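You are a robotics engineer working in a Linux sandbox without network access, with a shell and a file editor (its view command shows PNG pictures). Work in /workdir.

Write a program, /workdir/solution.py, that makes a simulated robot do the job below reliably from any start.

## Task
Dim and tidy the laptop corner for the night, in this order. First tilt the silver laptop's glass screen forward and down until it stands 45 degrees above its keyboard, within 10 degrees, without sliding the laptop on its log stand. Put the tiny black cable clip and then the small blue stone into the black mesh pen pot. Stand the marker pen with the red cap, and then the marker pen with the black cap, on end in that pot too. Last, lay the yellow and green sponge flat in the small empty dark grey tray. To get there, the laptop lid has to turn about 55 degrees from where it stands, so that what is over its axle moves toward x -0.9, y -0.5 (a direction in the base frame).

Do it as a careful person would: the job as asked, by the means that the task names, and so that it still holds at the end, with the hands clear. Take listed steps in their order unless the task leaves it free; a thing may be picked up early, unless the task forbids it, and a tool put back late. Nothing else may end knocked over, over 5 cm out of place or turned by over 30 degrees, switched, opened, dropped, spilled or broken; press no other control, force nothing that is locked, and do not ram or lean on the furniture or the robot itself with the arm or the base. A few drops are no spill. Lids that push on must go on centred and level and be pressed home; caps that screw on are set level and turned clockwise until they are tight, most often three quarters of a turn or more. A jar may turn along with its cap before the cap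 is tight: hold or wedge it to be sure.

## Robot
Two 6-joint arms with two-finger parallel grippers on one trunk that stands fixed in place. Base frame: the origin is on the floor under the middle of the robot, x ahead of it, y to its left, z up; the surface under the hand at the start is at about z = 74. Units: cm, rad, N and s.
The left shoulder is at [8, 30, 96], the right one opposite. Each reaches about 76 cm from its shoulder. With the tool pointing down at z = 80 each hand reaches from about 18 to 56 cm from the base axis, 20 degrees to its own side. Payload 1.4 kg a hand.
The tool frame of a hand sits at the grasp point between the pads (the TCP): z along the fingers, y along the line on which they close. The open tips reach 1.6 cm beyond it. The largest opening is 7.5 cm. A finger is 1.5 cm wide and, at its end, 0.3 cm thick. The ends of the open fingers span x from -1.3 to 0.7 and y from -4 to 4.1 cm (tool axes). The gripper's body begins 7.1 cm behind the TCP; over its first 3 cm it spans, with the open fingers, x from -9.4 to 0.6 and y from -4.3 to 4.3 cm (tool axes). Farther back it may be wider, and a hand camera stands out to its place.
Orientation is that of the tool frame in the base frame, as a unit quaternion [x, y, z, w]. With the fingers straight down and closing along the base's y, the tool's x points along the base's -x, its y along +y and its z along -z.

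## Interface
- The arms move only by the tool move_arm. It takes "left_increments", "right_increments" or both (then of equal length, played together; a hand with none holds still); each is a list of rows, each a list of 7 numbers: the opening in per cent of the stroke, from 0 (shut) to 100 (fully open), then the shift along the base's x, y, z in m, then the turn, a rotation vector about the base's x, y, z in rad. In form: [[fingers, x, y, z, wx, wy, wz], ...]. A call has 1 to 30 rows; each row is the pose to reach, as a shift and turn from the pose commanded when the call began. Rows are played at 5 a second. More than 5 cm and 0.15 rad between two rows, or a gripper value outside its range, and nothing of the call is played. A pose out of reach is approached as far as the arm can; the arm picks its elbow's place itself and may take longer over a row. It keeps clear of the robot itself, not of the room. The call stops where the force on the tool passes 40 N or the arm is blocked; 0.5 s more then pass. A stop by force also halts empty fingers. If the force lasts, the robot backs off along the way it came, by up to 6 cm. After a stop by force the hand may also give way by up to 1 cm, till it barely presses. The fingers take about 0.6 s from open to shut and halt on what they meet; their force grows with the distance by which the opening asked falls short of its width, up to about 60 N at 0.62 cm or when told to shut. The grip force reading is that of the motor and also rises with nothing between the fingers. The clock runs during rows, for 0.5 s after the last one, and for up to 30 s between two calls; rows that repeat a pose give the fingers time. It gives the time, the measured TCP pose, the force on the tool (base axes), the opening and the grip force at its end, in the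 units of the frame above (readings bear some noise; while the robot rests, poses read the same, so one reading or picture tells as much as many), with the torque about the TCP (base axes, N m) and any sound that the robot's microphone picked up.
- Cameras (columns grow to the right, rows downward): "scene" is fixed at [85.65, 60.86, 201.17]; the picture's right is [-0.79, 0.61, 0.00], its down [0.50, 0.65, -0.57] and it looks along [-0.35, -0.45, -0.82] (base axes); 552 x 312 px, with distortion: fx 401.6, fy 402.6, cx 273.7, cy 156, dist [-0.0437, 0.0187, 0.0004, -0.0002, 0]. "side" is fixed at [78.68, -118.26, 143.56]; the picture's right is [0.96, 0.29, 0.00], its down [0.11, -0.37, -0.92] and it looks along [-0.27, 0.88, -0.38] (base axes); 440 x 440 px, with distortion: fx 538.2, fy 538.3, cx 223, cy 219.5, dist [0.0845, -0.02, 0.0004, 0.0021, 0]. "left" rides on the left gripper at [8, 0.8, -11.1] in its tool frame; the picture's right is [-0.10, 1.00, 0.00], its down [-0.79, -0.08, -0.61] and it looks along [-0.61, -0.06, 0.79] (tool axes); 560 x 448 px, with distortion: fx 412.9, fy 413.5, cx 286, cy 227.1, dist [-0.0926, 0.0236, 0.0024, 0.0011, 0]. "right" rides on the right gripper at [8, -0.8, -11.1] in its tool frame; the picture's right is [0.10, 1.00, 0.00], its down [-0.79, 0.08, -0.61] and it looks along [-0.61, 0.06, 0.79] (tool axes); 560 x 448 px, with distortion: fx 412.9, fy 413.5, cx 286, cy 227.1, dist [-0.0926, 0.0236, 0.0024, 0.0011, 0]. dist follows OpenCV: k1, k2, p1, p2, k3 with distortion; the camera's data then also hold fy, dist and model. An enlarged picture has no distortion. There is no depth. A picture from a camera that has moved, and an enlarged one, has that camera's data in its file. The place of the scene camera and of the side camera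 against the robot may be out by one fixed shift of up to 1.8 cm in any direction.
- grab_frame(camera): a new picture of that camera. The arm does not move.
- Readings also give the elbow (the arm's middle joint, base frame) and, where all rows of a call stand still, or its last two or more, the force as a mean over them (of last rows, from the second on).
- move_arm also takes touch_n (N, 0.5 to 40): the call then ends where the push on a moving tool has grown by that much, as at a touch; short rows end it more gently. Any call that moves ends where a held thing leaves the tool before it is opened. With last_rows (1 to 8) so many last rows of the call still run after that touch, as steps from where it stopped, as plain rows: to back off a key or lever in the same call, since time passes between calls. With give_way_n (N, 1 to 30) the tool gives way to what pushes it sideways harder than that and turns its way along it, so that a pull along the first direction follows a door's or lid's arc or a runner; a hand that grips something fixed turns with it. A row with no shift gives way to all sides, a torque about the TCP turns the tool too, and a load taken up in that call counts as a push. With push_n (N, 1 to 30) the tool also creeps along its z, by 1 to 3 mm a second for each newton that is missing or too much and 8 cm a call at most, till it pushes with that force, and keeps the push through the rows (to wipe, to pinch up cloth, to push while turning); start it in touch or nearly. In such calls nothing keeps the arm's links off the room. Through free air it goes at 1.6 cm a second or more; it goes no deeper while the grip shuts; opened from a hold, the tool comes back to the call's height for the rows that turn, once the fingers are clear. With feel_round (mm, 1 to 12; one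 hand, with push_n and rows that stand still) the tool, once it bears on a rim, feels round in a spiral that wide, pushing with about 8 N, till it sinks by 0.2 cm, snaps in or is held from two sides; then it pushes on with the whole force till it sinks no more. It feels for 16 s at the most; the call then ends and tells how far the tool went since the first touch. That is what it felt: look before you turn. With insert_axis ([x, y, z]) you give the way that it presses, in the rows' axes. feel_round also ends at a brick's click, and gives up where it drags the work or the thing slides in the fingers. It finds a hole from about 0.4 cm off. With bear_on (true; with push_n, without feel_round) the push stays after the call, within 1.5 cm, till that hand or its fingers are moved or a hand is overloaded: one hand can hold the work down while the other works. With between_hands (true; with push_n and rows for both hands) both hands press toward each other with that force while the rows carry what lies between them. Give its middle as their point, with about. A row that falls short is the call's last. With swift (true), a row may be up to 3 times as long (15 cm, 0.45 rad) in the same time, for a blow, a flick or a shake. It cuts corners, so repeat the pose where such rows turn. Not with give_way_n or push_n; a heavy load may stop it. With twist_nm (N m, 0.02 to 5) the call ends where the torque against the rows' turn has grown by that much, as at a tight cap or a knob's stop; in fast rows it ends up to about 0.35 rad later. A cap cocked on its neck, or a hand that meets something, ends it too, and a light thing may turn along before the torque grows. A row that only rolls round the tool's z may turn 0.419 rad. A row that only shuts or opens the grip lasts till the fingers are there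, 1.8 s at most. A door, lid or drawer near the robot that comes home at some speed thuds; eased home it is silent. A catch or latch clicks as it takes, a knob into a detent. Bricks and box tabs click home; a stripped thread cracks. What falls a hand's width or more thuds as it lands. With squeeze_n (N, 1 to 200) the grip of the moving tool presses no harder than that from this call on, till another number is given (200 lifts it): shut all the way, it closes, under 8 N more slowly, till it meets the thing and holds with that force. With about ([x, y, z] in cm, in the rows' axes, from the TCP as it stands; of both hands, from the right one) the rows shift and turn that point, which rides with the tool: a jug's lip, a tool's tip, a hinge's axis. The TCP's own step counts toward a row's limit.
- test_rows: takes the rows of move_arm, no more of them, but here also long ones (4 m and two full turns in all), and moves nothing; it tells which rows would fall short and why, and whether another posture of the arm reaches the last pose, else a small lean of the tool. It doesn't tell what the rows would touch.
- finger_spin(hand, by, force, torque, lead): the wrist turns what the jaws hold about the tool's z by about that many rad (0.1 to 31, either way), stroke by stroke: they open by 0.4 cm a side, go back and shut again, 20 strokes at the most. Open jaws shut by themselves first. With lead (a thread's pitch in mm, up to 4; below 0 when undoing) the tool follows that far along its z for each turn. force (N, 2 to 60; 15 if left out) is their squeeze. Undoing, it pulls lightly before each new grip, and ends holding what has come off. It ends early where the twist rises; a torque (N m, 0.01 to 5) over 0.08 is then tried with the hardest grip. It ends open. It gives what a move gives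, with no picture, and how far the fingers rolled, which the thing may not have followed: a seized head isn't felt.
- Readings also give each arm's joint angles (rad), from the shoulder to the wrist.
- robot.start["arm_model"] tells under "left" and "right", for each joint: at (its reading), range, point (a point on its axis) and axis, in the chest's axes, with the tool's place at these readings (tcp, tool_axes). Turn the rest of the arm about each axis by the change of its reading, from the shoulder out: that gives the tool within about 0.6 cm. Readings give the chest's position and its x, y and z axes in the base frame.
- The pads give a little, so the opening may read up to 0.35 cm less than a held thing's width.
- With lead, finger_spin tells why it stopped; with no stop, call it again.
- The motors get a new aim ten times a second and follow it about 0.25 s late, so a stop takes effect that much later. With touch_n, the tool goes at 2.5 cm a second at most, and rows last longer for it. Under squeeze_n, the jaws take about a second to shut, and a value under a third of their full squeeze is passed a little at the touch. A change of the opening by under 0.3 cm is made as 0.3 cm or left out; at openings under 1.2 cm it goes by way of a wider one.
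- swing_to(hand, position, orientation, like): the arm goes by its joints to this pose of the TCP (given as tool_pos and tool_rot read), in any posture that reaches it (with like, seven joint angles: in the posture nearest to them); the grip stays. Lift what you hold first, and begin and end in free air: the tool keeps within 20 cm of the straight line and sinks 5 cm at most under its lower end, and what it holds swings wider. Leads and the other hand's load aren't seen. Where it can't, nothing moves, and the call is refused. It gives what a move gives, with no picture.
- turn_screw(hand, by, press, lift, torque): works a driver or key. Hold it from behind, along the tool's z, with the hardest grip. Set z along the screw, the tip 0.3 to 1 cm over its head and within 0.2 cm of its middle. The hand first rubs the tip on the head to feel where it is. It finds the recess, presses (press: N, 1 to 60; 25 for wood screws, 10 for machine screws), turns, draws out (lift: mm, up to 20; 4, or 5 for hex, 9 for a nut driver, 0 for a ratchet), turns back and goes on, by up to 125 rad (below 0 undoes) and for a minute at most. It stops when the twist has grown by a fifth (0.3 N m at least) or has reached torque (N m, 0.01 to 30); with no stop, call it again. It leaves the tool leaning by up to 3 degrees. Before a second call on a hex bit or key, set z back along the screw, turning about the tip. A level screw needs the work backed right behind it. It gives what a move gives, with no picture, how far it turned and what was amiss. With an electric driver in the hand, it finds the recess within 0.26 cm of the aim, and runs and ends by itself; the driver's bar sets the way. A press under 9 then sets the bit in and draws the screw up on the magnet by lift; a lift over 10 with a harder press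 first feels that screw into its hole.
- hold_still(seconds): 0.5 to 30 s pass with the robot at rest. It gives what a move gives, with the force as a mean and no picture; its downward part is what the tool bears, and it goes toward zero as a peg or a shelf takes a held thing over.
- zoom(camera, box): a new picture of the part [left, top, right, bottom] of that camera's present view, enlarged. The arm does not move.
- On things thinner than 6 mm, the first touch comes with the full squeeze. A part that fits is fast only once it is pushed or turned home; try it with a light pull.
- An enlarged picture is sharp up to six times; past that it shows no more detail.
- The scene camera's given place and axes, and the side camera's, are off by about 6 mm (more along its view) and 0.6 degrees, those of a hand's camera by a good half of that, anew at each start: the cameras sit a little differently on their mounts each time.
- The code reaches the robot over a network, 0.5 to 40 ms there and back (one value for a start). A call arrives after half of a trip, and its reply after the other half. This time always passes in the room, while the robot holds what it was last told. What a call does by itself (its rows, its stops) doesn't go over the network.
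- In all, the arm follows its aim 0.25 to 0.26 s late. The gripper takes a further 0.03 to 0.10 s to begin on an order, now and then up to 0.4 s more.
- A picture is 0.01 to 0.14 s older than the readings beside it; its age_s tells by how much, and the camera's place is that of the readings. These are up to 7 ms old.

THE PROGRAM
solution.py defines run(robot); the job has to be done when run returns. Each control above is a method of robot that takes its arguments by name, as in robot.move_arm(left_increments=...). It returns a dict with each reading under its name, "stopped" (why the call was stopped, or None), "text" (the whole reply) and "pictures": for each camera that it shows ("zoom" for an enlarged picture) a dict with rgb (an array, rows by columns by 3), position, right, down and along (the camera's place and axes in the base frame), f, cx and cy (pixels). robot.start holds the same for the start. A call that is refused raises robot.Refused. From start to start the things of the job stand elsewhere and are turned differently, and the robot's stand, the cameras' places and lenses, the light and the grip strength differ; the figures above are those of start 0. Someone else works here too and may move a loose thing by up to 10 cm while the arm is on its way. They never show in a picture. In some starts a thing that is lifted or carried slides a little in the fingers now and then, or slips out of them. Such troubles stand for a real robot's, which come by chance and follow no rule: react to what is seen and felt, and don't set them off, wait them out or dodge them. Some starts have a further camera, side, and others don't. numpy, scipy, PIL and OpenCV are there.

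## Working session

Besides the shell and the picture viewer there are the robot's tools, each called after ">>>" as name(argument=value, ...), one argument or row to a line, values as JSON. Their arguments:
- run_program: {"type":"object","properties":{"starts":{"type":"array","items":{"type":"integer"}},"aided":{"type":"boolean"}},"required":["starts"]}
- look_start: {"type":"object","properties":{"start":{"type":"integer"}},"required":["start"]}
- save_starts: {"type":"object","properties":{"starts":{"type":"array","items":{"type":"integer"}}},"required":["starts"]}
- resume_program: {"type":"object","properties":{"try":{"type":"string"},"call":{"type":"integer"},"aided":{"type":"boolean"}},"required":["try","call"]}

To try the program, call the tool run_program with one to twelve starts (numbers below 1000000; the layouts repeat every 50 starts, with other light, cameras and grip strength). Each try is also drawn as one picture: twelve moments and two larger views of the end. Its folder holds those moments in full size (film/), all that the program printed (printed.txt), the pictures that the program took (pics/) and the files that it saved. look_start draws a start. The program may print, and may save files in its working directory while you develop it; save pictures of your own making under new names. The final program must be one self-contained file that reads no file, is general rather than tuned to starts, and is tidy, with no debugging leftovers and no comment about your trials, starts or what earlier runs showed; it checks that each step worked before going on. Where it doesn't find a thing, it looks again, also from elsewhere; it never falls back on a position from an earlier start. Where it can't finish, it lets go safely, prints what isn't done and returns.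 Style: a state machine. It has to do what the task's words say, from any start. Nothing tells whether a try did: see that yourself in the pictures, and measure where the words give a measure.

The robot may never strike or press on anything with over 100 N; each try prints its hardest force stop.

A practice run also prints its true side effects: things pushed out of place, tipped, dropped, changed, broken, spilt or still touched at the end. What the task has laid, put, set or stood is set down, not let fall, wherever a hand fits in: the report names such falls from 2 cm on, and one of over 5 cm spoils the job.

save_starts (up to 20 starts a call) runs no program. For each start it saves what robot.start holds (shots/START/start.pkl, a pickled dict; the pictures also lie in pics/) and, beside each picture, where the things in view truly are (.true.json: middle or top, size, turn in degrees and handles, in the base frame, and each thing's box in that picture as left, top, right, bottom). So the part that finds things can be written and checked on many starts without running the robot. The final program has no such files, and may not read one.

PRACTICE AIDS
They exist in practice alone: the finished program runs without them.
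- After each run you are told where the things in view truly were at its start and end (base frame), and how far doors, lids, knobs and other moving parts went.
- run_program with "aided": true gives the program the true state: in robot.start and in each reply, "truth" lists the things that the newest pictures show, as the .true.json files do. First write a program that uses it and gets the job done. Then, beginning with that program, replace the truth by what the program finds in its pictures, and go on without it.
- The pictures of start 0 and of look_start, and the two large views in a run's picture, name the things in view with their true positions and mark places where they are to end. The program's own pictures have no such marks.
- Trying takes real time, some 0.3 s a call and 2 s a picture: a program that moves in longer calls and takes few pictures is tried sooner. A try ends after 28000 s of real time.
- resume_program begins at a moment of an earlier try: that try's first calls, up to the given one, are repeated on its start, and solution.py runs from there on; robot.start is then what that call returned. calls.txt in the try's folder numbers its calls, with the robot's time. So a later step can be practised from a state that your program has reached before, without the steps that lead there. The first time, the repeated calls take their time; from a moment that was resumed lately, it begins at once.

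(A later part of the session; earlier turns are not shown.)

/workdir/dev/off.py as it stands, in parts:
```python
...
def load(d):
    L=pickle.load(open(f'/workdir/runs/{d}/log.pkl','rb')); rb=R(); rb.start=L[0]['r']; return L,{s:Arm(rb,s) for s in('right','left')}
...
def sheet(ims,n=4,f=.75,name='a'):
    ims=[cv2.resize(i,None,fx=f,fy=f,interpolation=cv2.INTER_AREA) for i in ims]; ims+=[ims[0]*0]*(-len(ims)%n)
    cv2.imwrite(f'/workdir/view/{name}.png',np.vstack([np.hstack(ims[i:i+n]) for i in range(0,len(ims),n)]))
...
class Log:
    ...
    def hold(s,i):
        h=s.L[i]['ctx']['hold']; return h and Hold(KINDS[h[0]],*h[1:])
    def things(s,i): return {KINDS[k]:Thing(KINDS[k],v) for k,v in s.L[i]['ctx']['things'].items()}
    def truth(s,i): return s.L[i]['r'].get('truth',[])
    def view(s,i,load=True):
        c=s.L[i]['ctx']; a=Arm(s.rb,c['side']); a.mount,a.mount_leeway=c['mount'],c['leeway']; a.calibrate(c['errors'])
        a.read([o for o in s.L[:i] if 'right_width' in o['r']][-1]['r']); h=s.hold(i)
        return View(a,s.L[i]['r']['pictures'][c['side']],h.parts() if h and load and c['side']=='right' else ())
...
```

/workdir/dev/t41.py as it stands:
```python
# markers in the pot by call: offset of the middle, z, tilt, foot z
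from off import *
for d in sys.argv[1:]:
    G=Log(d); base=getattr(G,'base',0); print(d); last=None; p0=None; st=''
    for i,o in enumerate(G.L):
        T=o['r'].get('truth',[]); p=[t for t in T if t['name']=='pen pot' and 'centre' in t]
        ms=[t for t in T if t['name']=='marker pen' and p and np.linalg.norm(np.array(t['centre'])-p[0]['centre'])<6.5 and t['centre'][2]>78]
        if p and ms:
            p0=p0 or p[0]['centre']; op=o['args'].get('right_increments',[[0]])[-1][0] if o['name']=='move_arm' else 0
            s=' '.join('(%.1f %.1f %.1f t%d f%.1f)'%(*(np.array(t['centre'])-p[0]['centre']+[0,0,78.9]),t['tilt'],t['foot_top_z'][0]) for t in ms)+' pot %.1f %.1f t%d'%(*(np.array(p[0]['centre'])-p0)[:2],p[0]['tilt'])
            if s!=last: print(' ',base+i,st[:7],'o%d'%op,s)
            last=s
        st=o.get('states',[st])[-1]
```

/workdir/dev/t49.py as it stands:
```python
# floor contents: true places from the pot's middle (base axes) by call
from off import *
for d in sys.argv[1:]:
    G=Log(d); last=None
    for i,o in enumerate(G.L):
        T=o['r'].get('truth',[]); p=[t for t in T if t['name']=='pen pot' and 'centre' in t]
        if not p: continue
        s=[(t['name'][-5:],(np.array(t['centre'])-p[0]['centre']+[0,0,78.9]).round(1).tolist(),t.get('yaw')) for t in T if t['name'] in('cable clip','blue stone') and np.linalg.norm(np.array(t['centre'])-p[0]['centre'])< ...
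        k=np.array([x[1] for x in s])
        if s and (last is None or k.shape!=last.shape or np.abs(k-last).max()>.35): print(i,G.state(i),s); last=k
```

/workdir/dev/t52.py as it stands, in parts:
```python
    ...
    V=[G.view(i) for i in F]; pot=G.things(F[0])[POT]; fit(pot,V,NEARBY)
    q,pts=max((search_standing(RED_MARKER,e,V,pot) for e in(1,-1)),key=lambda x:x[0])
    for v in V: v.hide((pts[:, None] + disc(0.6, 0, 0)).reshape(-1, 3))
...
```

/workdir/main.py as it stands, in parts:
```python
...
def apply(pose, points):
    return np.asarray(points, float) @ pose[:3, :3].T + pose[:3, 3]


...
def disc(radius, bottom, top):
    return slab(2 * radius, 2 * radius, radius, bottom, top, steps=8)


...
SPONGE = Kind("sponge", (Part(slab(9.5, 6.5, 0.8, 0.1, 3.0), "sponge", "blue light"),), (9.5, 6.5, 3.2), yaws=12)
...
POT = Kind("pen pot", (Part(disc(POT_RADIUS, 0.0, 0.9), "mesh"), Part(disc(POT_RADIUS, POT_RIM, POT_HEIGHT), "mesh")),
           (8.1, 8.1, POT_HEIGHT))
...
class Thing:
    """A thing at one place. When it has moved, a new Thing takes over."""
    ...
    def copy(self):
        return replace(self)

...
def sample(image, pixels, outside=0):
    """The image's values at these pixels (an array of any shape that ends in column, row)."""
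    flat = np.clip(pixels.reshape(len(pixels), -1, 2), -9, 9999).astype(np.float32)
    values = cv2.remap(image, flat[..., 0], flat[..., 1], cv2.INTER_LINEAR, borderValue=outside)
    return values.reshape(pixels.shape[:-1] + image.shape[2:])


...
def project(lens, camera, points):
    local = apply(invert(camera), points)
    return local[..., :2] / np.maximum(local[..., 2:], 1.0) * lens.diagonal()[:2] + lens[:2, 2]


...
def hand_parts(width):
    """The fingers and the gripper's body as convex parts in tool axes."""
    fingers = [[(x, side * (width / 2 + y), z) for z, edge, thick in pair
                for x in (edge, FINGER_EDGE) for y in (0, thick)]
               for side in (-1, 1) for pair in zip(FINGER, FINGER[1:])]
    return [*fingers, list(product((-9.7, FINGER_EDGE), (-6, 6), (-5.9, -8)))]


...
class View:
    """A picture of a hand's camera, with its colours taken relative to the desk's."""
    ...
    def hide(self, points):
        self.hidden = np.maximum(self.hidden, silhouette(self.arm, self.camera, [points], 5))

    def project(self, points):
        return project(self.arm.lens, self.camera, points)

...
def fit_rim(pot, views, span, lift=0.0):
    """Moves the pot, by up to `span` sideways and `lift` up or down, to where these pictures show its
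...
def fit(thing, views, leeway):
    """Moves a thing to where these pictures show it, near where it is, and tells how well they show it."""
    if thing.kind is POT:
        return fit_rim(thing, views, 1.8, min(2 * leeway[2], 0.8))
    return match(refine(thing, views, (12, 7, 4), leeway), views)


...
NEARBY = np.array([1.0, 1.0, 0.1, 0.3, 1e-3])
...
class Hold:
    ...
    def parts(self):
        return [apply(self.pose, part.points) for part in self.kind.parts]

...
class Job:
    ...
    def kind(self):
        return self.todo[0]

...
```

>>> run_program(
  starts=[35,36,37,39,31,34],
  aided=true,
)

```text
start 35: the program ran to its end; ended at 479 s after 177 calls; force stops 0; side effects: none; picture: runs/035_start35/film.png
truly, at the start (base frame, cm): laptop lid middle [59.0, 22.9, 95.8], turned to 100.1 degrees (shut 0.0, open 125.0); cable clip middle [41.2, -14.3, 75.1], turned 73.0 degrees; pen pot middle [55.1, -14.6, 78.9], turned 78.0 degrees; blue stone middle [35.2, -8.5, 75.2], turned 3.0 degrees; marker pen middle [34.3, -41.6, 74.9], turned -89.0 degrees; pen pot top [55.1, -14.6, 74.4], turned 78.0 degrees; marker pen middle [47.2, -14.2, 74.9], turned 86.0 degrees; sponge middle [38.8, -23.6, 75.6]; parts tray top [54.0, -31.1, 74.3], turned 44.0 degrees; laptop control key middle [39.7, 27.0, 84.2], slid to -0.0 (shut 0.0, open 0.2); laptop shift key middle [42.1, 27.1, 84.2], slid to -0.0 (shut 0.0, open 0.2); laptop caps key middle [43.5, 29.2, 84.2], slid to -0.0 (shut 0.0, open 0.2); laptop function key middle [40.8, 25.1, 84.2], slid to -0.0 (shut 0.0, open 0.2); laptop a key middle [44.6, 27.3, 84.2], slid to -0.0 (shut 0.0, open 0.2); laptop tab key middle [45.3, 30.2, 84.2], slid to -0.0 (shut 0.0, open 0.2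); laptop q key middle [46.4, 28.3, 84.2], slid to -0.0 (shut 0.0, open 0.2)
truly, at the end (base frame, cm): laptop lid middle [50.1, 17.8, 92.3], turned to 42.6 degrees (shut 0.0, open 125.0); cable clip middle [55.7, -17.6, 75.5], turned 148.0 degrees; pen pot middle [56.5, -15.3, 78.9], turned 77.0 degrees; blue stone middle [57.2, -15.9, 75.6], turned 27.0 degrees; marker pen middle [58.1, -14.2, 81.0], turned 157.0 degrees; pen pot top [56.5, -15.3, 74.4], turned 77.0 degrees; marker pen middle [54.2, -16.0, 81.1], turned 12.0 degrees; sponge middle [54.1, -31.3, 76.0]; parts tray top [54.0, -31.1, 74.3], turned 44.0 degrees; laptop caps key middle [43.5, 29.2, 84.2], slid to -0.0 (shut 0.0, open 0.2); laptop shift key middle [42.1, 27.1, 84.2], slid to -0.0 (shut 0.0, open 0.2); laptop function key middle [40.8, 25.1, 84.2], slid to -0.0 (shut 0.0, open 0.2); laptop escape key middle [47.2, 31.3, 84.2], slid to -0.0 (shut 0.0, open 0.2); laptop q key middle [46.4, 28.3, 84.2], slid to -0.0 (shut 0.0, open 0.2); computer mouse middle [41.5, -58.1, 76.1], turned -92.0 degrees; laptop one key middle [48.3, 29.4, 84.2], slid to -0.0 (shut 0.0, open 0.2)
truly, parts that move: laptop lid turns from 0 (shut) to 125 (open) degrees: 100.1 at the start, 42.6 to 100.1 on the way, 42.6 at the end; laptop control key slides from 0 (shut) to 2 (open) mm: -0 at the start, -0 to -0 on the way, -0 at the end; laptop shift key slides from 0 (shut) to 2 (open) mm: -0 at the start, -0 to -0 on the way, -0 at the end; laptop caps key slides from 0 (shut) to 2 (open) mm: -0 at the start, -0 to -0 on the way, -0 at the end; laptop function key slides from 0 (shut) to 2 (open) mm: -0 at the start, -0 to -0 on the way, -0 at the end; laptop a key slides from 0 (shut) to 2 (open) mm: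 -0 at the start, -0 to -0 on the way, -0 at the end; laptop tab key slides from 0 (shut) to 2 (open) mm: -0 at the start, -0 to -0 on the way, -0 at the end; laptop q key slides from 0 (shut) to 2 (open) mm: -0 at the start, -0 to -0 on the way, -0 at the end
{'OPENBLAS_NUM_THREADS': '1', 'OMP_NUM_THREADS': '1'} 2
cpu 100 calls 178 MB 430

start 36: the program ran to its end; ended at 678 s after 259 calls; force stops 0; side effects: pen pot was pushed out of place; picture: runs/035_start36/film.png
truly, at the start (base frame, cm): laptop lid middle [59.0, 22.9, 95.8], turned to 100.1 degrees (shut 0.0, open 125.0); cable clip middle [41.2, -21.2, 75.1], turned 171.0 degrees; pen pot middle [57.2, -14.5, 78.9], turned -6.0 degrees; blue stone middle [41.5, -15.4, 75.2], turned -129.0 degrees; marker pen middle [38.8, -35.1, 74.9], turned -65.0 degrees; pen pot top [57.2, -14.5, 74.4], turned -6.0 degrees; marker pen middle [47.0, -15.8, 74.9], turned -95.0 degrees; sponge middle [29.9, -15.8, 75.6]; parts tray top [56.3, -29.4, 74.3], turned 79.0 degrees; laptop control key middle [39.7, 27.0, 84.2], slid to -0.0 (shut 0.0, open 0.2); laptop shift key middle [42.1, 27.1, 84.2], slid to -0.0 (shut 0.0, open 0.2); laptop caps key middle [43.5, 29.2, 84.2], slid to -0.0 (shut 0.0, open 0.2); laptop function key middle [40.8, 25.1, 84.2], slid to -0.0 (shut 0.0, open 0.2); laptop a key middle [44.6, 27.3, 84.2], slid to -0.0 (shut 0.0, open 0.2); laptop tab key middle [45.3, 30.2, 84.2], slid to -0.0 (shut 0.0, open 0.2); laptop q key middle [46.4, 28.3, 84.2], slid to -0.0 (shut 0.0, open 0.2)
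truly, at the end (base frame, cm): laptop lid middle [50.6, 18.1, 93.0], turned to 47.1 degrees (shut 0.0, open 125.0); cable clip middle [58.8, -22.2, 75.2], turned 20.0 degrees; pen pot middle [59.1, -19.6, 78.9], turned 17.0 degrees; blue stone middle [61.1, -19.3, 75.8], turned -80.0 degrees; marker pen middle [59.8, -19.4, 80.6], turned 161.0 degrees; pen pot top [59.1, -19.6, 74.4], turned 17.0 degrees; marker pen middle [57.6, -18.5, 82.1], turned 78.0 degrees; sponge middle [56.0, -29.4, 76.0]; parts tray top [56.3, -29.8, 74.3], turned 78.0 degrees; laptop control key middle [39.7, 27.0, 84.2], slid to -0.0 (shut 0.0, open 0.2); laptop shift key middle [42.1, 27.1, 84.2], slid to -0.0 (shut 0.0, open 0.2); computer mouse middle [41.5, -58.1, 76.1], turned -92.0 degrees; computer mouse scroll wheel middle [44.2, -57.9, 76.7], turned to -0.0 degrees (shut 0.0, open 360.0); charging pad middle [51.2, -50.0, 74.5], turned -90.0 degrees; parts tray middle [56.3, -29.8, 74.8], turned 78.0 degrees; laptop space key middle [45.7, 16.6, 84.2], slid to -0.0 (shut 0.0, open 0.2)
truly, parts that move: laptop lid turns from 0 (shut) to 125 (open) degrees: 100.1 at the start, 47.1 to 100.1 on the way, 47.1 at the end; laptop control key slides from 0 (shut) to 2 (open) mm: -0 at the start, -0 to -0 on the way, -0 at the end; laptop shift key slides from 0 (shut) to 2 (open) mm: -0 at the start, -0 to -0 on the way, -0 at the end; laptop caps key slides from 0 (shut) to 2 (open) mm: -0 at the start, -0 to -0 on the way, -0 at the end; laptop function key slides from 0 (shut) to 2 (open) mm: -0 at the start, -0 to -0 on the way, -0 at the end; laptop a key slides from 0 (shut) to 2 (open) mm: -0 at the start, -0 to -0 on the way, -0 at the end; laptop tab key slides from 0 (shut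) to 2 (open) mm: -0 at the start, -0 to -0 on the way, -0 at the end; laptop q key slides from 0 (shut) to 2 (open) mm: -0 at the start, -0 to -0 on the way, -0 at the end
{'OPENBLAS_NUM_THREADS': '1', 'OMP_NUM_THREADS': '1'} 2
Setback in STAND: the marker with the black cap did not get into the pot
Setback in STAND: the marker with the black cap did not get into the pot
cpu 121 calls 260 MB 438

start 37: the program ran to its end; ended at 470 s after 173 calls; force stops 0; side effects: none; picture: runs/035_start37/film.png
truly, at the start (base frame, cm): laptop lid middle [54.0, 27.9, 95.8], turned to 100.1 degrees (shut 0.0, open 125.0); cable clip middle [33.4, -20.0, 75.1], turned 59.0 degrees; pen pot middle [52.0, -7.0, 78.9], turned -90.0 degrees; blue stone middle [35.1, -4.3, 75.2], turned 122.0 degrees; marker pen middle [32.3, -34.6, 74.9], turned -149.0 degrees; pen pot top [52.0, -7.0, 74.4], turned -90.0 degrees; marker pen middle [41.0, -10.0, 74.9], turned -90.0 degrees; sponge middle [26.1, -7.6, 75.6]; parts tray top [50.4, -23.2, 74.3], turned 107.0 degrees; laptop control key middle [34.7, 32.0, 84.2], slid to -0.0 (shut 0.0, open 0.2); laptop function key middle [35.8, 30.1, 84.2], slid to -0.0 (shut 0.0, open 0.2); laptop alt key middle [36.9, 28.2, 84.2], slid to -0.0 (shut 0.0, open 0.2); laptop shift key middle [37.1, 32.1, 84.2], slid to -0.0 (shut 0.0, open 0.2); laptop z key middle [38.8, 29.3, 84.2], slid to -0.0 (shut 0.0, open 0.2); laptop caps key middle [38.5, 34.2, 84.2], slid to -0.0 (shut 0.0, open 0.2); laptop a key middle [39.6, 32.3, 84.2], slid to -0.0 (shut 0.0, open 0.2)
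truly, at the end (base frame, cm): laptop lid middle [45.5, 23.1, 92.9], turned to 46.2 degrees (shut 0.0, open 125.0); cable clip middle [50.0, -7.2, 75.2], turned 30.0 degrees; pen pot middle [52.1, -6.8, 78.9], turned -90.0 degrees; blue stone middle [53.8, -7.9, 75.6], turned 58.0 degrees; marker pen middle [52.0, -4.4, 81.1], turned -117.0 degrees; pen pot top [52.1, -6.8, 74.4], turned -90.0 degrees; marker pen middle [51.3, -8.9, 81.1], turned 31.0 degrees; sponge middle [50.0, -23.5, 76.0]; parts tray top [50.4, -23.2, 74.3], turned 107.0 degrees; laptop shift key middle [37.1, 32.1, 84.2], slid to -0.0 (shut 0.0, open 0.2); computer mouse middle [36.5, -53.1, 76.1], turned -92.0 degrees; computer mouse scroll wheel middle [39.2, -52.9, 76.7], turned to -0.0 degrees (shut 0.0, open 360.0); charging pad middle [46.2, -45.0, 74.5], turned -90.0 degrees; laptop space key middle [40.7, 21.6, 84.2], slid to -0.0 (shut 0.0, open 0.2); parts tray middle [50.4, -23.2, 74.8], turned 107.0 degrees; laptop middle [42.9, 19.5, 83.5], turned -60.0 degrees
truly, parts that move: laptop lid turns from 0 (shut) to 125 (open) degrees: 100.1 at the start, 46.2 to 100.1 on the way, 46.2 at the end; laptop control key slides from 0 (shut) to 2 (open) mm: -0 at the start, -0 to -0 on the way, -0 at the end; laptop function key slides from 0 (shut) to 2 (open) mm: -0 at the start, -0 to -0 on the way, -0 at the end; laptop alt key slides from 0 (shut) to 2 (open) mm: -0 at the start, -0 to -0 on the way, -0 at the end; laptop shift key slides from 0 (shut) to 2 (open) mm: -0 at the start, -0 to -0 on the way, -0 at the end; laptop z key slides from 0 (shut) to 2 (open) mm: -0 at the start, -0 to -0 on the way, -0 at the end; laptop caps key slides from 0 (shut) to 2 (open) mm: -0 at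 the start, -0 to -0 on the way, -0 at the end; laptop a key slides from 0 (shut) to 2 (open) mm: -0 at the start, -0 to -0 on the way, -0 at the end
{'OPENBLAS_NUM_THREADS': '1', 'OMP_NUM_THREADS': '1'} 2
cpu 100 calls 174 MB 427

start 39: the program ran to its end; ended at 462 s after 174 calls; force stops 0; side effects: none; picture: runs/035_start39/film.png
truly, at the start (base frame, cm): laptop lid middle [64.0, 22.9, 95.8], turned to 100.1 degrees (shut 0.0, open 125.0); cable clip middle [42.0, -27.2, 75.1], turned -46.0 degrees; pen pot middle [61.8, -17.2, 78.9], turned 81.0 degrees; blue stone middle [34.4, -11.3, 75.2], turned -119.0 degrees; marker pen middle [43.1, -39.4, 74.9], turned 142.0 degrees; pen pot top [61.8, -17.2, 74.4], turned 81.0 degrees; marker pen middle [51.4, -14.5, 74.9], turned -66.0 degrees; sponge middle [42.4, -16.8, 75.6]; parts tray top [57.2, -31.9, 74.3], turned -92.0 degrees; laptop control key middle [44.7, 27.0, 84.2], slid to -0.0 (shut 0.0, open 0.2); laptop function key middle [45.8, 25.1, 84.2], slid to -0.0 (shut 0.0, open 0.2); laptop shift key middle [47.1, 27.1, 84.2], slid to -0.0 (shut 0.0, open 0.2); laptop caps key middle [48.5, 29.2, 84.2], slid to -0.0 (shut 0.0, open 0.2); laptop alt key middle [46.9, 23.2, 84.2], slid to -0.0 (shut 0.0, open 0.2); laptop a key middle [49.6, 27.3, 84.2], slid to -0.0 (shut 0.0, open 0.2); laptop tab key middle [50.3, 30.2, 84.2], slid to -0.0 (shut 0.0, open 0.2)
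truly, at the end (base frame, cm): laptop lid middle [55.1, 17.8, 92.3], turned to 42.5 degrees (shut 0.0, open 125.0); cable clip middle [60.6, -15.7, 75.5], turned -2.0 degrees; pen pot middle [62.4, -17.1, 78.9], turned 81.0 degrees; blue stone middle [64.0, -16.1, 75.6], turned 50.0 degrees; marker pen middle [63.0, -16.8, 80.5], turned -155.0 degrees; pen pot top [62.4, -17.1, 74.4], turned 81.0 degrees; marker pen middle [63.3, -19.6, 81.1], turned 4.0 degrees; sponge middle [56.9, -32.0, 76.0]; parts tray top [57.2, -31.9, 74.3], turned -92.0 degrees; laptop shift key middle [47.1, 27.1, 84.2], slid to -0.0 (shut 0.0, open 0.2); computer mouse middle [46.5, -58.1, 76.1], turned -92.0 degrees; computer mouse scroll wheel middle [49.2, -57.9, 76.7], turned to -0.0 degrees (shut 0.0, open 360.0); parts tray middle [57.2, -31.9, 74.8], turned -92.0 degrees; charging pad middle [56.2, -50.0, 74.5], turned -90.0 degrees; laptop space key middle [50.7, 16.6, 84.2], slid to -0.0 (shut 0.0, open 0.2)
truly, parts that move: laptop lid turns from 0 (shut) to 125 (open) degrees: 100.1 at the start, 42.5 to 100.1 on the way, 42.5 at the end; laptop control key slides from 0 (shut) to 2 (open) mm: -0 at the start, -0 to -0 on the way, -0 at the end; laptop function key slides from 0 (shut) to 2 (open) mm: -0 at the start, -0 to -0 on the way, -0 at the end; laptop shift key slides from 0 (shut) to 2 (open) mm: -0 at the start, -0 to -0 on the way, -0 at the end; laptop caps key slides from 0 (shut) to 2 (open) mm: -0 at the start, -0 to -0 on the way, -0 at the end; laptop alt key slides from 0 (shut) to 2 (open) mm: -0 at the start, -0 to -0 on the way, -0 at the end; laptop a key slides from 0 (shut) to 2 (open) mm: -0 at the start, -0 to -0 on the way, -0 at the end; laptop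 tab key slides from 0 (shut) to 2 (open) mm: -0 at the start, -0 to -0 on the way, -0 at the end
{'OPENBLAS_NUM_THREADS': '1', 'OMP_NUM_THREADS': '1'} 2
cpu 95 calls 175 MB 426

start 31: the program ran to its end; ended at 458 s after 172 calls; force stops 0; side effects: none; picture: runs/035_start31/film.png
truly, at the start (base frame, cm): laptop lid middle [59.0, 32.9, 95.8], turned to 100.1 degrees (shut 0.0, open 125.0); cable clip middle [38.9, -12.9, 75.1], turned 105.0 degrees; pen pot middle [54.2, -3.2, 78.9], turned -178.0 degrees; blue stone middle [32.8, 0.3, 75.2], turned -60.0 degrees; marker pen middle [34.0, -19.7, 74.9], turned -176.0 degrees; pen pot top [54.2, -3.2, 74.4], turned -178.0 degrees; marker pen middle [47.1, -6.9, 74.9], turned 86.0 degrees; sponge middle [30.2, -9.5, 75.6]; parts tray top [55.2, -26.0, 74.3], turned 76.0 degrees; laptop control key middle [39.7, 37.0, 84.2], slid to -0.0 (shut 0.0, open 0.2); laptop shift key middle [42.1, 37.1, 84.2], slid to -0.0 (shut 0.0, open 0.2); laptop a key middle [44.6, 37.3, 84.2], slid to -0.0 (shut 0.0, open 0.2); laptop function key middle [40.8, 35.1, 84.2], slid to -0.0 (shut 0.0, open 0.2); charging pad middle [51.2, -40.0, 74.5], turned -90.0 degrees; parts tray middle [55.2, -26.0, 74.8], turned 76.0 degrees; computer mouse scroll wheel middle [44.2, -47.9, 76.7], turned to -0.0 degrees (shut 0.0, open 360.0)
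truly, at the end (base frame, cm): laptop lid middle [50.9, 28.2, 93.2], turned to 48.8 degrees (shut 0.0, open 125.0); cable clip middle [56.1, -4.5, 75.1], turned -121.0 degrees; pen pot middle [54.1, -2.9, 78.9], turned -180.0 degrees; blue stone middle [54.7, -0.9, 75.6], turned -150.0 degrees; marker pen middle [55.7, -3.0, 81.0], turned -156.0 degrees; pen pot top [54.1, -2.9, 74.4], turned -180.0 degrees; marker pen middle [51.7, -2.9, 81.1], turned 26.0 degrees; sponge middle [54.6, -26.0, 76.0]; parts tray top [55.2, -26.0, 74.3], turned 76.0 degrees; laptop shift key middle [42.1, 37.1, 84.2], slid to -0.0 (shut 0.0, open 0.2); computer mouse middle [41.5, -48.1, 76.1], turned -92.0 degrees; computer mouse scroll wheel middle [44.2, -47.9, 76.7], turned to -0.0 degrees (shut 0.0, open 360.0); laptop space key middle [45.7, 26.6, 84.2], slid to -0.0 (shut 0.0, open 0.2); charging pad middle [51.2, -40.0, 74.5], turned -90.0 degrees; laptop middle [47.9, 24.5, 83.5], turned -60.0 degrees; log laptop stand middle [47.1, 24.9, 78.4], turned -60.0 degrees
truly, parts that move: laptop lid turns from 0 (shut) to 125 (open) degrees: 100.1 at the start, 48.8 to 100.1 on the way, 48.8 at the end; laptop control key slides from 0 (shut) to 2 (open) mm: -0 at the start, -0 to -0 on the way, -0 at the end; laptop shift key slides from 0 (shut) to 2 (open) mm: -0 at the start, -0 to -0 on the way, -0 at the end; laptop a key slides from 0 (shut) to 2 (open) mm: -0 at the start, -0 to -0 on the way, -0 at the end; laptop function key slides from 0 (shut) to 2 (open) mm: -0 at the start, -0 to -0 on the way, -0 at the end; computer mouse scroll wheel turns from 0 (shut) to 360 (open) degrees: -0 at the start, -0 to -0 on the way, -0 at the end; laptop z key slides from 0 (shut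) to 2 (open) mm: -0 at the start, -0 to -0 on the way, -0 at the end; laptop s key slides from 0 (shut) to 2 (open) mm: -0 at the start, -0 to -0 on the way, -0 at the end
{'OPENBLAS_NUM_THREADS': '1', 'OMP_NUM_THREADS': '1'} 2
cpu 94 calls 173 MB 428

start 34: the program ran to its end; ended at 490 s after 192 calls; force stops 0; side effects: none; picture: runs/035_start34/film.png
truly, at the start (base frame, cm): laptop lid middle [59.0, 27.9, 95.8], turned to 100.1 degrees (shut 0.0, open 125.0); cable clip middle [27.9, -29.3, 75.1], turned 26.0 degrees; pen pot middle [57.0, -7.0, 78.9], turned -90.0 degrees; blue stone middle [30.3, -3.8, 75.2], turned -142.0 degrees; marker pen middle [37.6, -30.2, 74.9], turned 62.0 degrees; pen pot top [57.0, -7.0, 74.4], turned -90.0 degrees; marker pen middle [47.3, -16.1, 74.9], turned -17.0 degrees; sponge middle [32.4, -12.8, 75.6]; parts tray top [53.5, -30.8, 74.3], turned 92.0 degrees; laptop function key middle [40.8, 30.1, 84.2], slid to -0.0 (shut 0.0, open 0.2); laptop control key middle [39.7, 32.0, 84.2], slid to -0.0 (shut 0.0, open 0.2); laptop alt key middle [41.9, 28.2, 84.2], slid to -0.0 (shut 0.0, open 0.2); laptop shift key middle [42.1, 32.1, 84.2], slid to -0.0 (shut 0.0, open 0.2); laptop z key middle [43.8, 29.3, 84.2], slid to -0.0 (shut 0.0, open 0.2); laptop a key middle [44.6, 32.3, 84.2], slid to -0.0 (shut 0.0, open 0.2); laptop caps key middle [43.5, 34.2, 84.2], slid to -0.0 (shut 0.0, open 0.2)
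truly, at the end (base frame, cm): laptop lid middle [50.2, 22.9, 92.5], turned to 43.4 degrees (shut 0.0, open 125.0); cable clip middle [55.3, -8.0, 75.2], turned -58.0 degrees; pen pot middle [57.2, -7.0, 78.9], turned -90.0 degrees; blue stone middle [55.6, -5.6, 75.6], turned -164.0 degrees; marker pen middle [58.3, -7.2, 81.1], turned 28.0 degrees; pen pot top [57.2, -7.0, 74.4], turned -90.0 degrees; marker pen middle [57.7, -9.1, 81.1], turned 69.0 degrees; sponge middle [53.3, -30.7, 76.0]; parts tray top [53.4, -30.8, 74.3], turned 93.0 degrees; computer mouse middle [41.5, -53.1, 76.1], turned -92.0 degrees; computer mouse scroll wheel middle [44.2, -52.9, 76.7], turned to -0.0 degrees (shut 0.0, open 360.0); charging pad middle [51.2, -45.0, 74.5], turned -90.0 degrees; parts tray middle [53.4, -30.8, 74.8], turned 93.0 degrees; laptop space key middle [45.7, 21.6, 84.2], slid to -0.0 (shut 0.0, open 0.2); laptop middle [47.9, 19.5, 83.5], turned -60.0 degrees; laptop n key middle [49.3, 19.8, 84.2], slid to -0.0 (shut 0.0, open 0.2)
truly, parts that move: laptop lid turns from 0 (shut) to 125 (open) degrees: 100.1 at the start, 43.4 to 100.1 on the way, 43.4 at the end; laptop function key slides from 0 (shut) to 2 (open) mm: -0 at the start, -0 to -0 on the way, -0 at the end; laptop control key slides from 0 (shut) to 2 (open) mm: -0 at the start, -0 to -0 on the way, -0 at the end; laptop alt key slides from 0 (shut) to 2 (open) mm: -0 at the start, -0 to -0 on the way, -0 at the end; laptop shift key slides from 0 (shut) to 2 (open) mm: -0 at the start, -0 to -0 on the way, -0 at the end; laptop z key slides from 0 (shut) to 2 (open) mm: -0 at the start, -0 to -0 on the way, -0 at the end; laptop a key slides from 0 (shut) to 2 (open) mm: -0 at the start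, -0 to -0 on the way, -0 at the end; laptop caps key slides from 0 (shut) to 2 (open) mm: -0 at the start, -0 to -0 on the way, -0 at the end
{'OPENBLAS_NUM_THREADS': '1', 'OMP_NUM_THREADS': '1'} 2
Setback in GRASP: stopped in row 8 (right hand): the held thing left the tool; the commanded pose is now the measured one
cpu 104 calls 193 MB 438
```

```bash
cd /workdir/dev; sed -n '8,60p' ../runs/035_start36/trace.txt | cut -c1-200; python3 t41.py 035_start36 | cut -c1-110 | tail -62
```

```text
pot 0.8 [-0.05 -0.04  0.  ] held 0.83 [-0.42 -0.12  0.04 -0.01  0.01]
[96 t264] stand short 0.45 spot [-1.4   2.42  0.4 ] lean [0.76 1.27 9.4 ] score 6.0
ends [-0.37  0.99  0.71  0.54  2.82 13.99]
[110 t298] check_pot lying {'cable clip': array([-2.2, -0.4]), 'blue stone': array([ 0. , -1.6])}
standing marker with the red cap 0.74 [-0.67  1.55  0.8   0.26  3.28 13.28]
Done: stand the marker with the red cap in the pot.
[114 t316] approach [118 t332] grasp [123 t344] aim [125 t351] offer align 0.75 [ 0.53 -1.76 -1.2 ]
pot 0.73 [-0.11 -0.06  0.  ] held 0.89 [-0.01  0.24  0.09  0.01 -0.  ]
[129 t359] stand short 2.96 spot [2.8 0.  0.4] lean [ 0.07 -1.3   9.4 ] score 4.6
[138 t388] offer pot 0.85 [1.49 0.16 0.  ] held 0.92 [-0.12  0.03 -0.33 -0.01  0.02]
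[140 t392] offer pot 0.83 [0. 0. 0.] held 0.9 [ 0.17  0.08  0.05 -0.   -0.01]
[142 t395] stand short 2.82 spot [1.98 1.98 0.4 ] lean [ 0.97 -0.86  9.4 ] score 1.8
[152 t417] offer pot 0.92 [0.27 0.48 0.  ] held 0.87 [-0.09  0.01 -0.   -0.01 -0.01]
[154 t421] stand short 2.8 spot [ 2.42 -1.4   0.4 ] lean [ 0.05 -0.03  9.4 ] score 1.4
[164 t444] offer pot 0.77 [ 0.16 -1.71  0.  ] held 0.91 [-0.07  0.08 -0.18 -0.02 -0.05]
[166 t446] offer pot 0.8 [0. 0. 0.] held 0.83 [ 0.11  0.46  0.02 -0.05 -0.03]
[168 t449] stand short 3.11 spot [ 2.7  -0.72  0.4 ] lean [ 0.46 -0.12  9.4 ] score -0.9
[177 t469] offer pot 0.77 [ 0.16 -0.16  0.  ] held 0.91 [ 0.07 -0.    0.07 -0.   -0.08]
[179 t472] stand short 5.13 spot [-1.98 -1.98  0.4 ] lean [-0.34 -0.34  9.4 ] score -0.7
Setback in STAND: the marker with the black cap did not get into the pot
[187 t490] recover [190 t500] aim [192 t505] offer align 0.83 [ 1.22 -1.93 -1.2 ]
pot 0.81 [-0.05 -0.27  0.  ] held 0.82 [-0.29 -0.01  0.27  0.   -0.03]
[196 t510] stand short 5.08 spot [-1.98 -1.98  0.4 ] lean [-0.34 -0.34  9.4 ] score -0.6
Setback in STAND: the marker with the black cap did not get into the pot
[204 t538] recover [207 t549] aim [209 t554] offer align 0.76 [-0.21 -0.48  0.  ]
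pot 0.75 [-0.11 -0.05  0.  ] held 0.85 [-0.04 -0.17  0.46  0.01  0.02]
[212 t560] stand short 2.22 spot [-1.98 -1.98  0.4 ] lean [-0.34 -0.34  9.4 ] score -1.0
ends [-1.24 -1.42  2.89 -1.73 -1.94 16.32]
[227 t595] check_pot lying {'cable clip': array([ 2. , -1.8]), 'blue stone': array([2.4, 1.2])}
standing marker with the red cap 0.54 [-1.84  0.94  0.76  3.37 -0.87 12.14]
standing marker with the black cap 0.64 [-2.15 -1.99  2.94 -0.67  4.66 13.58]
Done: stand the marker with the black cap in the pot.
[231 t612] approach [235 t624] grasp [240 t635] aim [243 t645] lay laid 0.99 [ 0.07  0.3   0.64  1.55 -0.01] [253 t663] check_tray laid 0.75 [ 0.06  0.28  0.28  1.55 -0.  ] sponge [5.06 3.56] [ 0.28 -
Done: lay the sponge in the tray.
[257 t673] finish 
035_start36
  101 stand o0 (-0.6 1.3 83.8 t88 f77.0) pot 0.0 0.0 t0
  102 stand o0 (-0.6 1.2 82.3 t88 f75.4) pot 0.0 0.0 t0
  103 stand o0 (-0.5 1.5 81.2 t89 f74.4) pot 0.1 0.0 t0
  104 stand o0 (0.1 2.3 81.2 t85 f74.3) pot 0.5 -1.0 t0
  105 stand o0 (-0.1 2.4 81.2 t84 f74.3) pot 0.5 -1.0 t0
  106 stand o0 (-0.2 2.5 81.2 t85 f74.3) pot 0.5 -1.0 t0
  107 stand o0 (-0.1 2.5 81.2 t85 f74.3) pot 0.5 -0.9 t0
  135 stand o0 (-0.1 2.5 81.2 t85 f74.3) (2.1 -0.9 84.1 t97 f77.2) pot 0.6 -0.9 t0
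  136 stand o0 (1.0 2.1 81.1 t76 f74.3) (1.8 -0.9 83.9 t100 f77.0) pot 1.7 -0.6 t0
  137 stand o0 (1.0 2.1 81.1 t76 f74.3) (1.8 -0.8 83.9 t100 f77.0) pot 1.7 -0.6 t0
  138 stand o0 (1.0 2.1 81.1 t76 f74.3) pot 1.7 -0.6 t0
  147 stand o0 (0.8 2.2 81.1 t76 f74.3) pot 1.7 -0.6 t0
  148 stand o0 (0.8 2.2 81.1 t75 f74.3) (1.7 0.1 83.9 t102 f77.0) pot 1.7 -0.6 t0
  149 stand o0 (1.0 2.1 81.1 t75 f74.3) (1.7 -0.1 83.5 t103 f76.7) pot 1.9 -0.2 t0
  150 stand o0 (1.0 2.2 81.1 t75 f74.3) (1.7 0.0 83.5 t103 f76.7) pot 1.9 -0.2 t0
  152 stand o0 (0.4 -0.4 80.6 t79 f74.2) pot 1.9 -0.2 t0
  158 stand o0 (0.6 -0.3 80.6 t75 f74.1) pot 1.9 -0.3 t0
  159 stand o0 (0.0 -0.8 80.7 t80 f74.2) pot 2.0 -1.8 t0
  160 stand o0 (0.0 -0.8 80.6 t80 f74.2) (1.1 0.5 83.9 t99 f77.0) pot 2.0 -1.8 t0
  161 stand o0 (0.0 -0.8 80.6 t80 f74.2) (1.4 0.7 83.5 t100 f76.7) pot 2.0 -1.8 t0
  162 stand o0 (0.0 -0.8 80.6 t80 f74.2) (1.5 0.7 83.5 t99 f76.6) pot 2.0 -1.8 t0
  164 stand o0 (-0.1 -0.8 80.6 t81 f74.2) pot 2.0 -1.8 t0
  172 stand o0 (-0.1 -0.8 80.6 t82 f74.2) pot 2.0 -1.8 t0
  173 stand o0 (-0.1 -0.8 80.6 t81 f74.2) pot 2.0 -1.8 t0
  174 stand o0 (-0.1 -0.8 80.6 t81 f74.2) (2.0 -1.0 83.9 t96 f77.1) pot 2.0 -1.9 t0
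  175 stand o0 (-0.1 -0.8 80.6 t81 f74.2) (2.3 -0.8 83.9 t94 f77.1) pot 2.0 -2.0 t0
  176 stand o0 (-0.1 -0.8 80.6 t81 f74.2) (2.3 -0.7 83.9 t94 f77.1) pot 2.0 -2.0 t0
  177 stand o0 (0.0 -0.8 80.6 t81 f74.2) pot 2.0 -2.0 t0
  183 stand o0 (0.0 -0.7 80.6 t79 f74.2) pot 2.0 -2.0 t0
  184 stand o0 (0.1 -0.8 80.7 t80 f74.2) pot 2.0 -3.8 t0
  185 stand o0 (0.4 -1.1 80.8 t76 f74.1) pot 2.0 -4.1 t0
  186 stand o0 (0.4 -1.1 80.8 t76 f74.2) pot 2.0 -4.1 t0
  187 stand o0 (0.3 -1.3 80.8 t77 f74.2) pot 2.0 -4.1 t0
  200 stand o0 (0.3 -1.3 80.8 t76 f74.2) pot 2.0 -4.1 t0
  201 stand o0 (0.4 -1.2 80.8 t77 f74.2) pot 2.1 -4.5 t0
  202 stand o0 (0.7 -1.2 80.9 t77 f74.2) pot 2.1 -4.8 t0
  203 stand o0 (0.8 -1.3 80.9 t78 f74.2) pot 2.1 -4.8 t0
  218 stand o0 (0.8 -1.2 80.9 t78 f74.2) (-1.9 -1.4 84.4 t90 f77.6) pot 2.1 -4.8 t0
  219 stand o0 (0.6 -0.7 80.7 t71 f74.1) (-1.8 -1.3 83.4 t90 f76.5) pot 2.1 -4.9 t0
  220 stand o0 (0.8 -0.1 80.7 t66 f74.1) (-1.3 -1.3 83.3 t90 f76.5) pot 2.1 -4.9 t0
  221 stand o0 (0.8 -0.1 80.7 t66 f74.1) (-1.3 -1.3 83.4 t91 f76.5) pot 2.1 -4.9 t0
  222 stand o0 (0.8 -0.1 80.6 t66 f74.1) (-2.1 -1.5 82.1 t84 f75.3) pot 1.8 -5.0 t0
  223 stand o0 (0.8 -0.1 80.6 t65 f74.1) (-1.7 -1.7 83.5 t86 f76.7) pot 1.7 -5.0 t0
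  224 stand o0 (0.7 0.1 80.6 t65 f74.1) (-1.5 -1.5 83.6 t86 f76.8) pot 1.7 -5.0 t0
  225 stand o80 (0.7 0.1 80.6 t65 f74.1) (-2.6 0.3 82.5 t102 f75.6) pot 1.7 -5.0 t0
  226 stand o80 (0.7 0.2 80.6 t65 f74.1) (-1.5 1.1 82.1 t88 f75.7) pot 1.7 -5.0 t0
```

```bash
cd /workdir/dev; python3 t49.py 035_start36 | cut -c1-150 | tail -40; sed -n '1,8p' ../runs/035_start36/trace.txt | cut -c1-250; cat t52.py > /dev/null; sed -i 's/q,pts=max((search_standing(RED_MARKER,e,V,pot) for e in(1,-1)),key=lambda x:x\[0\])/q,pts=max((search_standing(RED_MARKER,e,V,pot,np.linspace(0,13.4*UP,18)) for e in(1,-1)),key=lambda x:x[0]); pts=pts+pot.state[:3]/' t52.py; python3 t52.py 035 034 032
```

```text
51 put_in [(' clip', [-0.2, -2.0, 75.5], 122.0)]
76 put_in [(' clip', [-1.5, -1.1, 75.5], 115.0), ('stone', [1.3, 0.4, 75.8], -138.0)]
105 stand [(' clip', [-1.6, -1.1, 75.5], 125.0), ('stone', [1.4, 0.0, 75.8], -137.0)]
184 stand [(' clip', [-1.5, -1.6, 75.5], 111.0), ('stone', [1.1, 0.0, 75.8], -119.0)]
185 stand [(' clip', [-1.2, -2.1, 75.5], 109.0), ('stone', [1.3, 0.0, 75.8], -115.0)]
202 stand [(' clip', [-0.5, -2.4, 75.5], 105.0), ('stone', [1.6, 0.1, 75.8], -102.0)]
220 stand [(' clip', [0.2, -2.3, 75.5], -54.0), ('stone', [2.0, 0.2, 75.8], -85.0)]
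222 stand [(' clip', [-0.5, -2.2, 75.2], -1.0), ('stone', [1.9, 0.3, 75.8], -80.0)]
226 stand [(' clip', [-0.3, -2.6, 75.2], 20.0), ('stone', [2.0, 0.3, 75.8], -80.0)]
[0 t0] survey [17 t27] find_lid [26 t70] tilt_lid [32 t70] check_lid The screen stands at 47 degrees.
Done: tilt the laptop's screen to 45 degrees.
[34 t112] approach [38 t122] grasp [43 t133] aim [45 t137] put_in [53 t155] check_pot lying {'cable clip': array([-0.6, -1.8])}
Done: put the cable clip into the pot.
[57 t164] approach [61 t175] grasp [68 t190] aim [70 t197] put_in [78 t215] check_pot lying {'cable clip': array([-1.8, -0.6]), 'blue stone': array([1. , 0.4])}
Done: put the blue stone into the pot.
[82 t223] approach [86 t239] grasp [91 t251] aim [93 t256] offer align 0.86 [ 0.37 -1.6  -1.2 ]
pot 0.8 [-0.05 -0.04  0.  ] held 0.83 [-0.42 -0.12  0.04 -0.01  0.01]
032_start11 stone true [1.  0.6] err 0.8  clip true [-1.8  1.6] err 0.2
032_start14 stone true [0.5 0.8] err 0.7  clip true [-2.1  0.5] err 0.1
032_start17 stone true [0.5 1.6] err 1.1  clip true [0.3 1.2] err 1.1
032_start21 stone true [-0.2  1.4] err 0.4  clip true [-1.8 -1.5] err 0.4
032_start28 stone true [-0.8  1.6] err 0.2  clip true [ 1.5 -2.1] err 0.7
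032_start6 stone true [ 0.  -1.4] err 0.2  clip true [-1.8  0.9] err 0.7
034_start24 stone true [ 1.1 -1. ] err 0.3  clip true [-2.2 -0.9] err 0.5
034_start25 stone true [1.2 1.6] err 0.6  clip true [-2.  -1.2] err 0.6
034_start26 stone true [0.2 1.9] err 0.3  clip true [-0.3 -2. ] err 0.2
034_start29 stone true [ 1.3 -1.4] err 0.4  clip true [-2.  -0.7] err 0.7
034_start31 stone true [ 0.6 -1.8] err 0.3  clip true [-2.3 -0.3] err 0.3
034_start34 stone true [-0.5  1.6] err 0.4  clip true [-2.  -1.3] err 1.0
035_start31 stone true [0.5 2. ] err 0.5  clip true [ 2.  -1.5] err 0.2
035_start34 stone true [-1.6  1.4] err 0.2  clip true [-1.9 -1. ] err 0.4
035_start35 stone true [ 0.6 -0.7] err 0.8  clip true [-1.2 -2.4] err 3.0
035_start36 stone true [1.5 0. ] err 2.2  clip true [-1.5 -1. ] err 0.9
035_start37 stone true [ 1.5 -1.2] err 0.2  clip true [-2.2 -0.8] err 1.3
035_start39 stone true [1.6 1. ] err 1.6  clip true [-1.9  1.4] err 0.1
```

View /workdir/view/a.png

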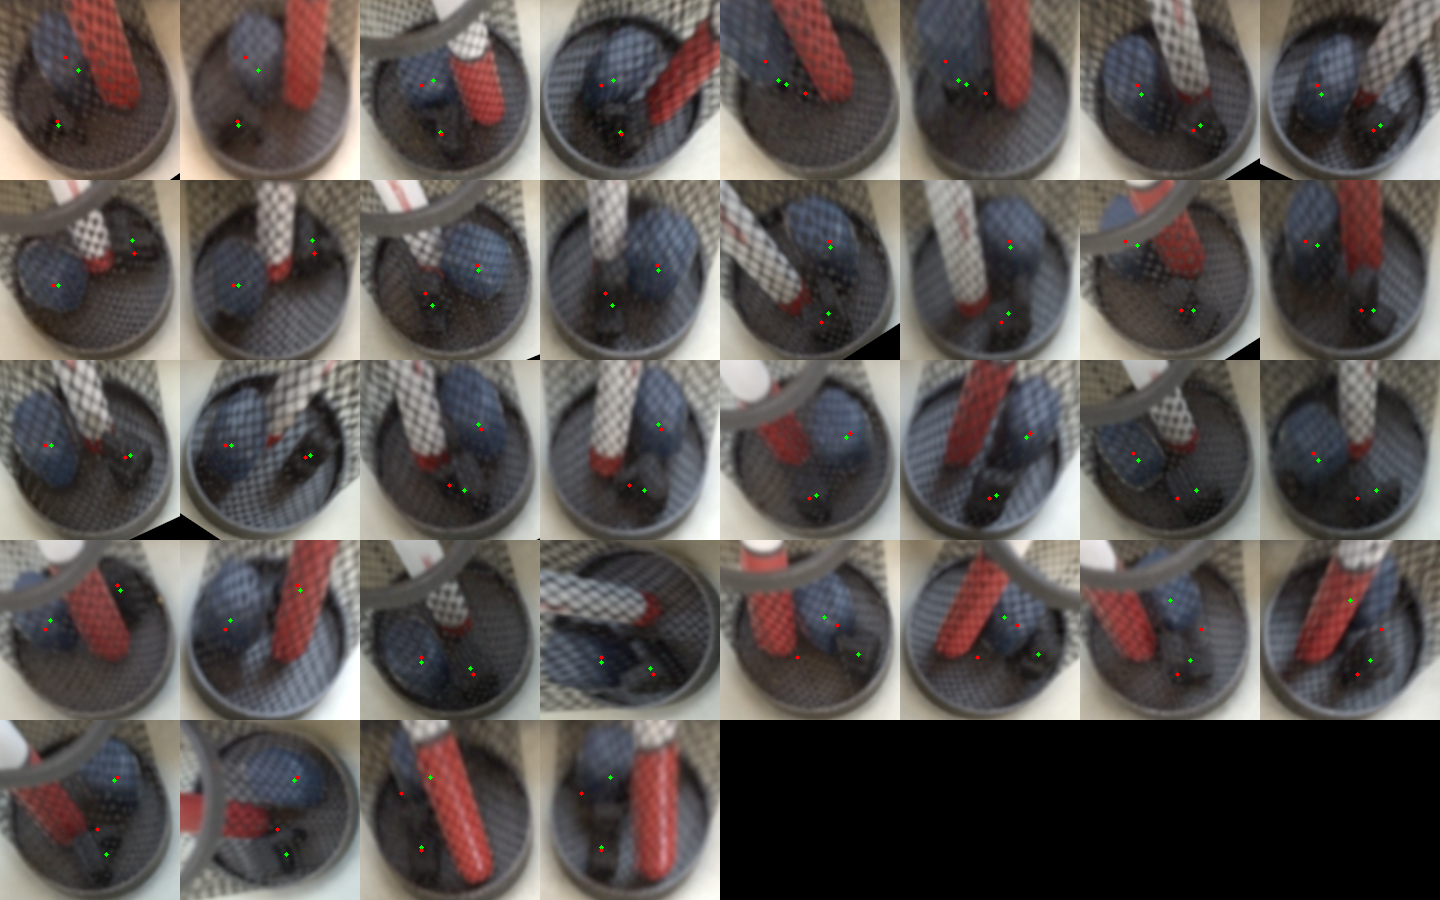

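```bash
cd /workdir/dev; cat > t65.py <<'E'
# dataset of pot views with the true clip and stone -> /tmp/floor.pkl
from off import *
import glob,os
out=[]
for d in sorted(sum([glob.glob(f'../runs/{a}*') for a in sys.argv[1:]],[])):
    if not os.path.exists(d+'/log.pkl'): continue
    d=d.split('/')[-1]; G=Log(d)
    if hasattr(G,'base'): continue
    T={}; ms=[]; n=0; epoch=0; state=''
    for i,o in enumerate(G.L):
        tr=G.truth(i); p=[t for t in tr if t['name']=='pen pot' and 'centre' in t]
        if p:
            c=np.array(p[0]['centre'])-[0,0,4.9]
            for t in tr:
                if t['name'] in('cable clip','blue stone') and 'centre' in t and np.linalg.norm((t['centre']-c)[:2])<3.8 and t['centre'][2]<78.5: T[t['name']]=np.r_[t['centre']-c,t['yaw']]
            m=[t for t in tr if t['name']=='marker pen' and np.linalg.norm(np.array(t['centre'])-p[0]['centre'])<6.5 and 78<t['centre'][2]]
            if m: ms=[dict(t,rel=t['centre']-c) for t in m]
        if 'ctx' in o and T and state in('check_pot','aim','offer') and POT in G.things(i):
            h=G.hold(i)
            if h and h.kind is SPONGE: continue
            v=G.view(i); pot=G.things(i)[POT]
            if o['ctx']['side']=='left':
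                for part in hand_parts(o['ctx']['rwidth']): v.hide(apply(o['ctx']['tool'],part))
                if h:
                    for part in h.parts(): v.hide(apply(o['ctx']['tool'],part))
                q,pot=max(((fit_rim(s,[v],4.0),s) for s in [Thing(POT,pot.state+[0,0,l,0,0]) for l in(0,-1.2,1.2)]),key=lambda x:x[0])
            else: q=fit(pot,[v],NEARBY)
            v.maps={}
            if q>.45: out.append(dict(run=d,i=i,state=state,side=o['ctx']['side'],epoch=epoch,pot=pot.state,true=dict(T),markers=list(ms),rgb=v.rgb,hidden=v.hidden.astype(np.uint8),camera=v.camera,lens=v.arm.lens,desk=v.desk_colour,held=h and h.kind.name)); n+=1
        for s in o.get('states',[]):
            state=s; epoch+= s in('put_in','stand')
    print(d,n,end='; ')
pickle.dump(out,open('/tmp/floor.pkl','wb'))
E
time python3 t65.py 023 024 026 027 032 034 035; ls -la /tmp/floor.pkl
```

```text
023_start112 16; 023_start2 13; 023_start3 15; 023_start9 15; 024_start15 13; 024_start16 14; 024_start18 15; 024_start19 13; 024_start20 15; 024_start23 15; 026_start10 15; 026_start27 13; 026_start30 16; 026_start32 16; 026_start33 13; 026_start7 13; 027_start13 13; 027_start22 16; 027_start28 8; 027_start38 12; 027_start5 13; 027_start8 13; 032_start11 13; 032_start14 27; 032_start17 13; 032_start21 16; 032_start28 13; 032_start6 13; 034_start24 13; 034_start25 13; 034_start26 15; 034_start29 13; 034_start31 13; 034_start34 16; 035_start31 13; 035_start34 13; 035_start35 13; 035_start36 24; 035_start37 13; 035_start39 13; -rw-r--r-- 1 agent agent 574475577 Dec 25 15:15 /tmp/floor.pkl
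real	2m46.026s
user	2m3.327s
sys	0m49.950s
```

```bash
cd /workdir/dev; cat > fl.py <<'E'
from off import *
def mk(o):
    v=View.__new__(View); v.arm=type('A',(),dict(lens=o['lens'],picture_size=o['rgb'].shape[:2]))(); v.rgb=o['rgb']; v.hidden=o['hidden'].astype(np.float32); v.camera=o['camera']; v.desk_colour=o['desk']; v.maps={}; return v
def floorcrop(o,v,n=150,h=1.2):
    g=np.dstack([*np.meshgrid(np.linspace(4.5,-4.5,n),np.linspace(4.5,-4.5,n))][::-1]+[np.full((n,n),h)])+o['pot'][:3]
    px=v.project(g); im=np.clip(255*(sample(v.rgb,px)[:,:,::-1]/255)**.7*1.5,0,255).astype(np.uint8); im[sample(v.hidden,px,1)>0]//=3
    for k,t in o['true'].items(): cv2.circle(im,tuple((n/2-n/9*t[1::-1]).astype(int).tolist()),2,(0,255,0),-1)
    return im
E
python3 - <<'E'
from fl import *
D=pickle.load(open('/tmp/floor.pkl','rb'))
for o in D:
    px=project(o['lens'],o['camera'],o['pot'][:3]+np.r_[disc(6,-1,16)]); a=np.clip(px.min(0).astype(int),0,[550,440]); b=np.clip(px.max(0).astype(int),a+5,[560,448])
    o['rgb']=o['rgb'][a[1]:b[1],a[0]:b[0]].copy(); o['hidden']=o['hidden'][a[1]:b[1],a[0]:b[0]].copy(); o['lens']=o['lens'].copy(); o['lens'][:2,2]-=a
pickle.dump(D,open('/tmp/floor.pkl','wb'))
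ims=[]
for run in ('035_start36','035_start35','035_start39','034_start34','032_start17'):
    L=[o for o in D if o['run']==run][2:12]
    for o in L:
        im=floorcrop(o,mk(o)); cv2.putText(im,o['state'][:3]+str(o['epoch']),(2,12),0,.45,(0,255,255)); ims.append(im)
sheet(ims,10,1)
E
ls -la /tmp/floor.pkl
```

```text
-rw-r--r-- 1 agent agent 154932220 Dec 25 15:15 /tmp/floor.pkl
```

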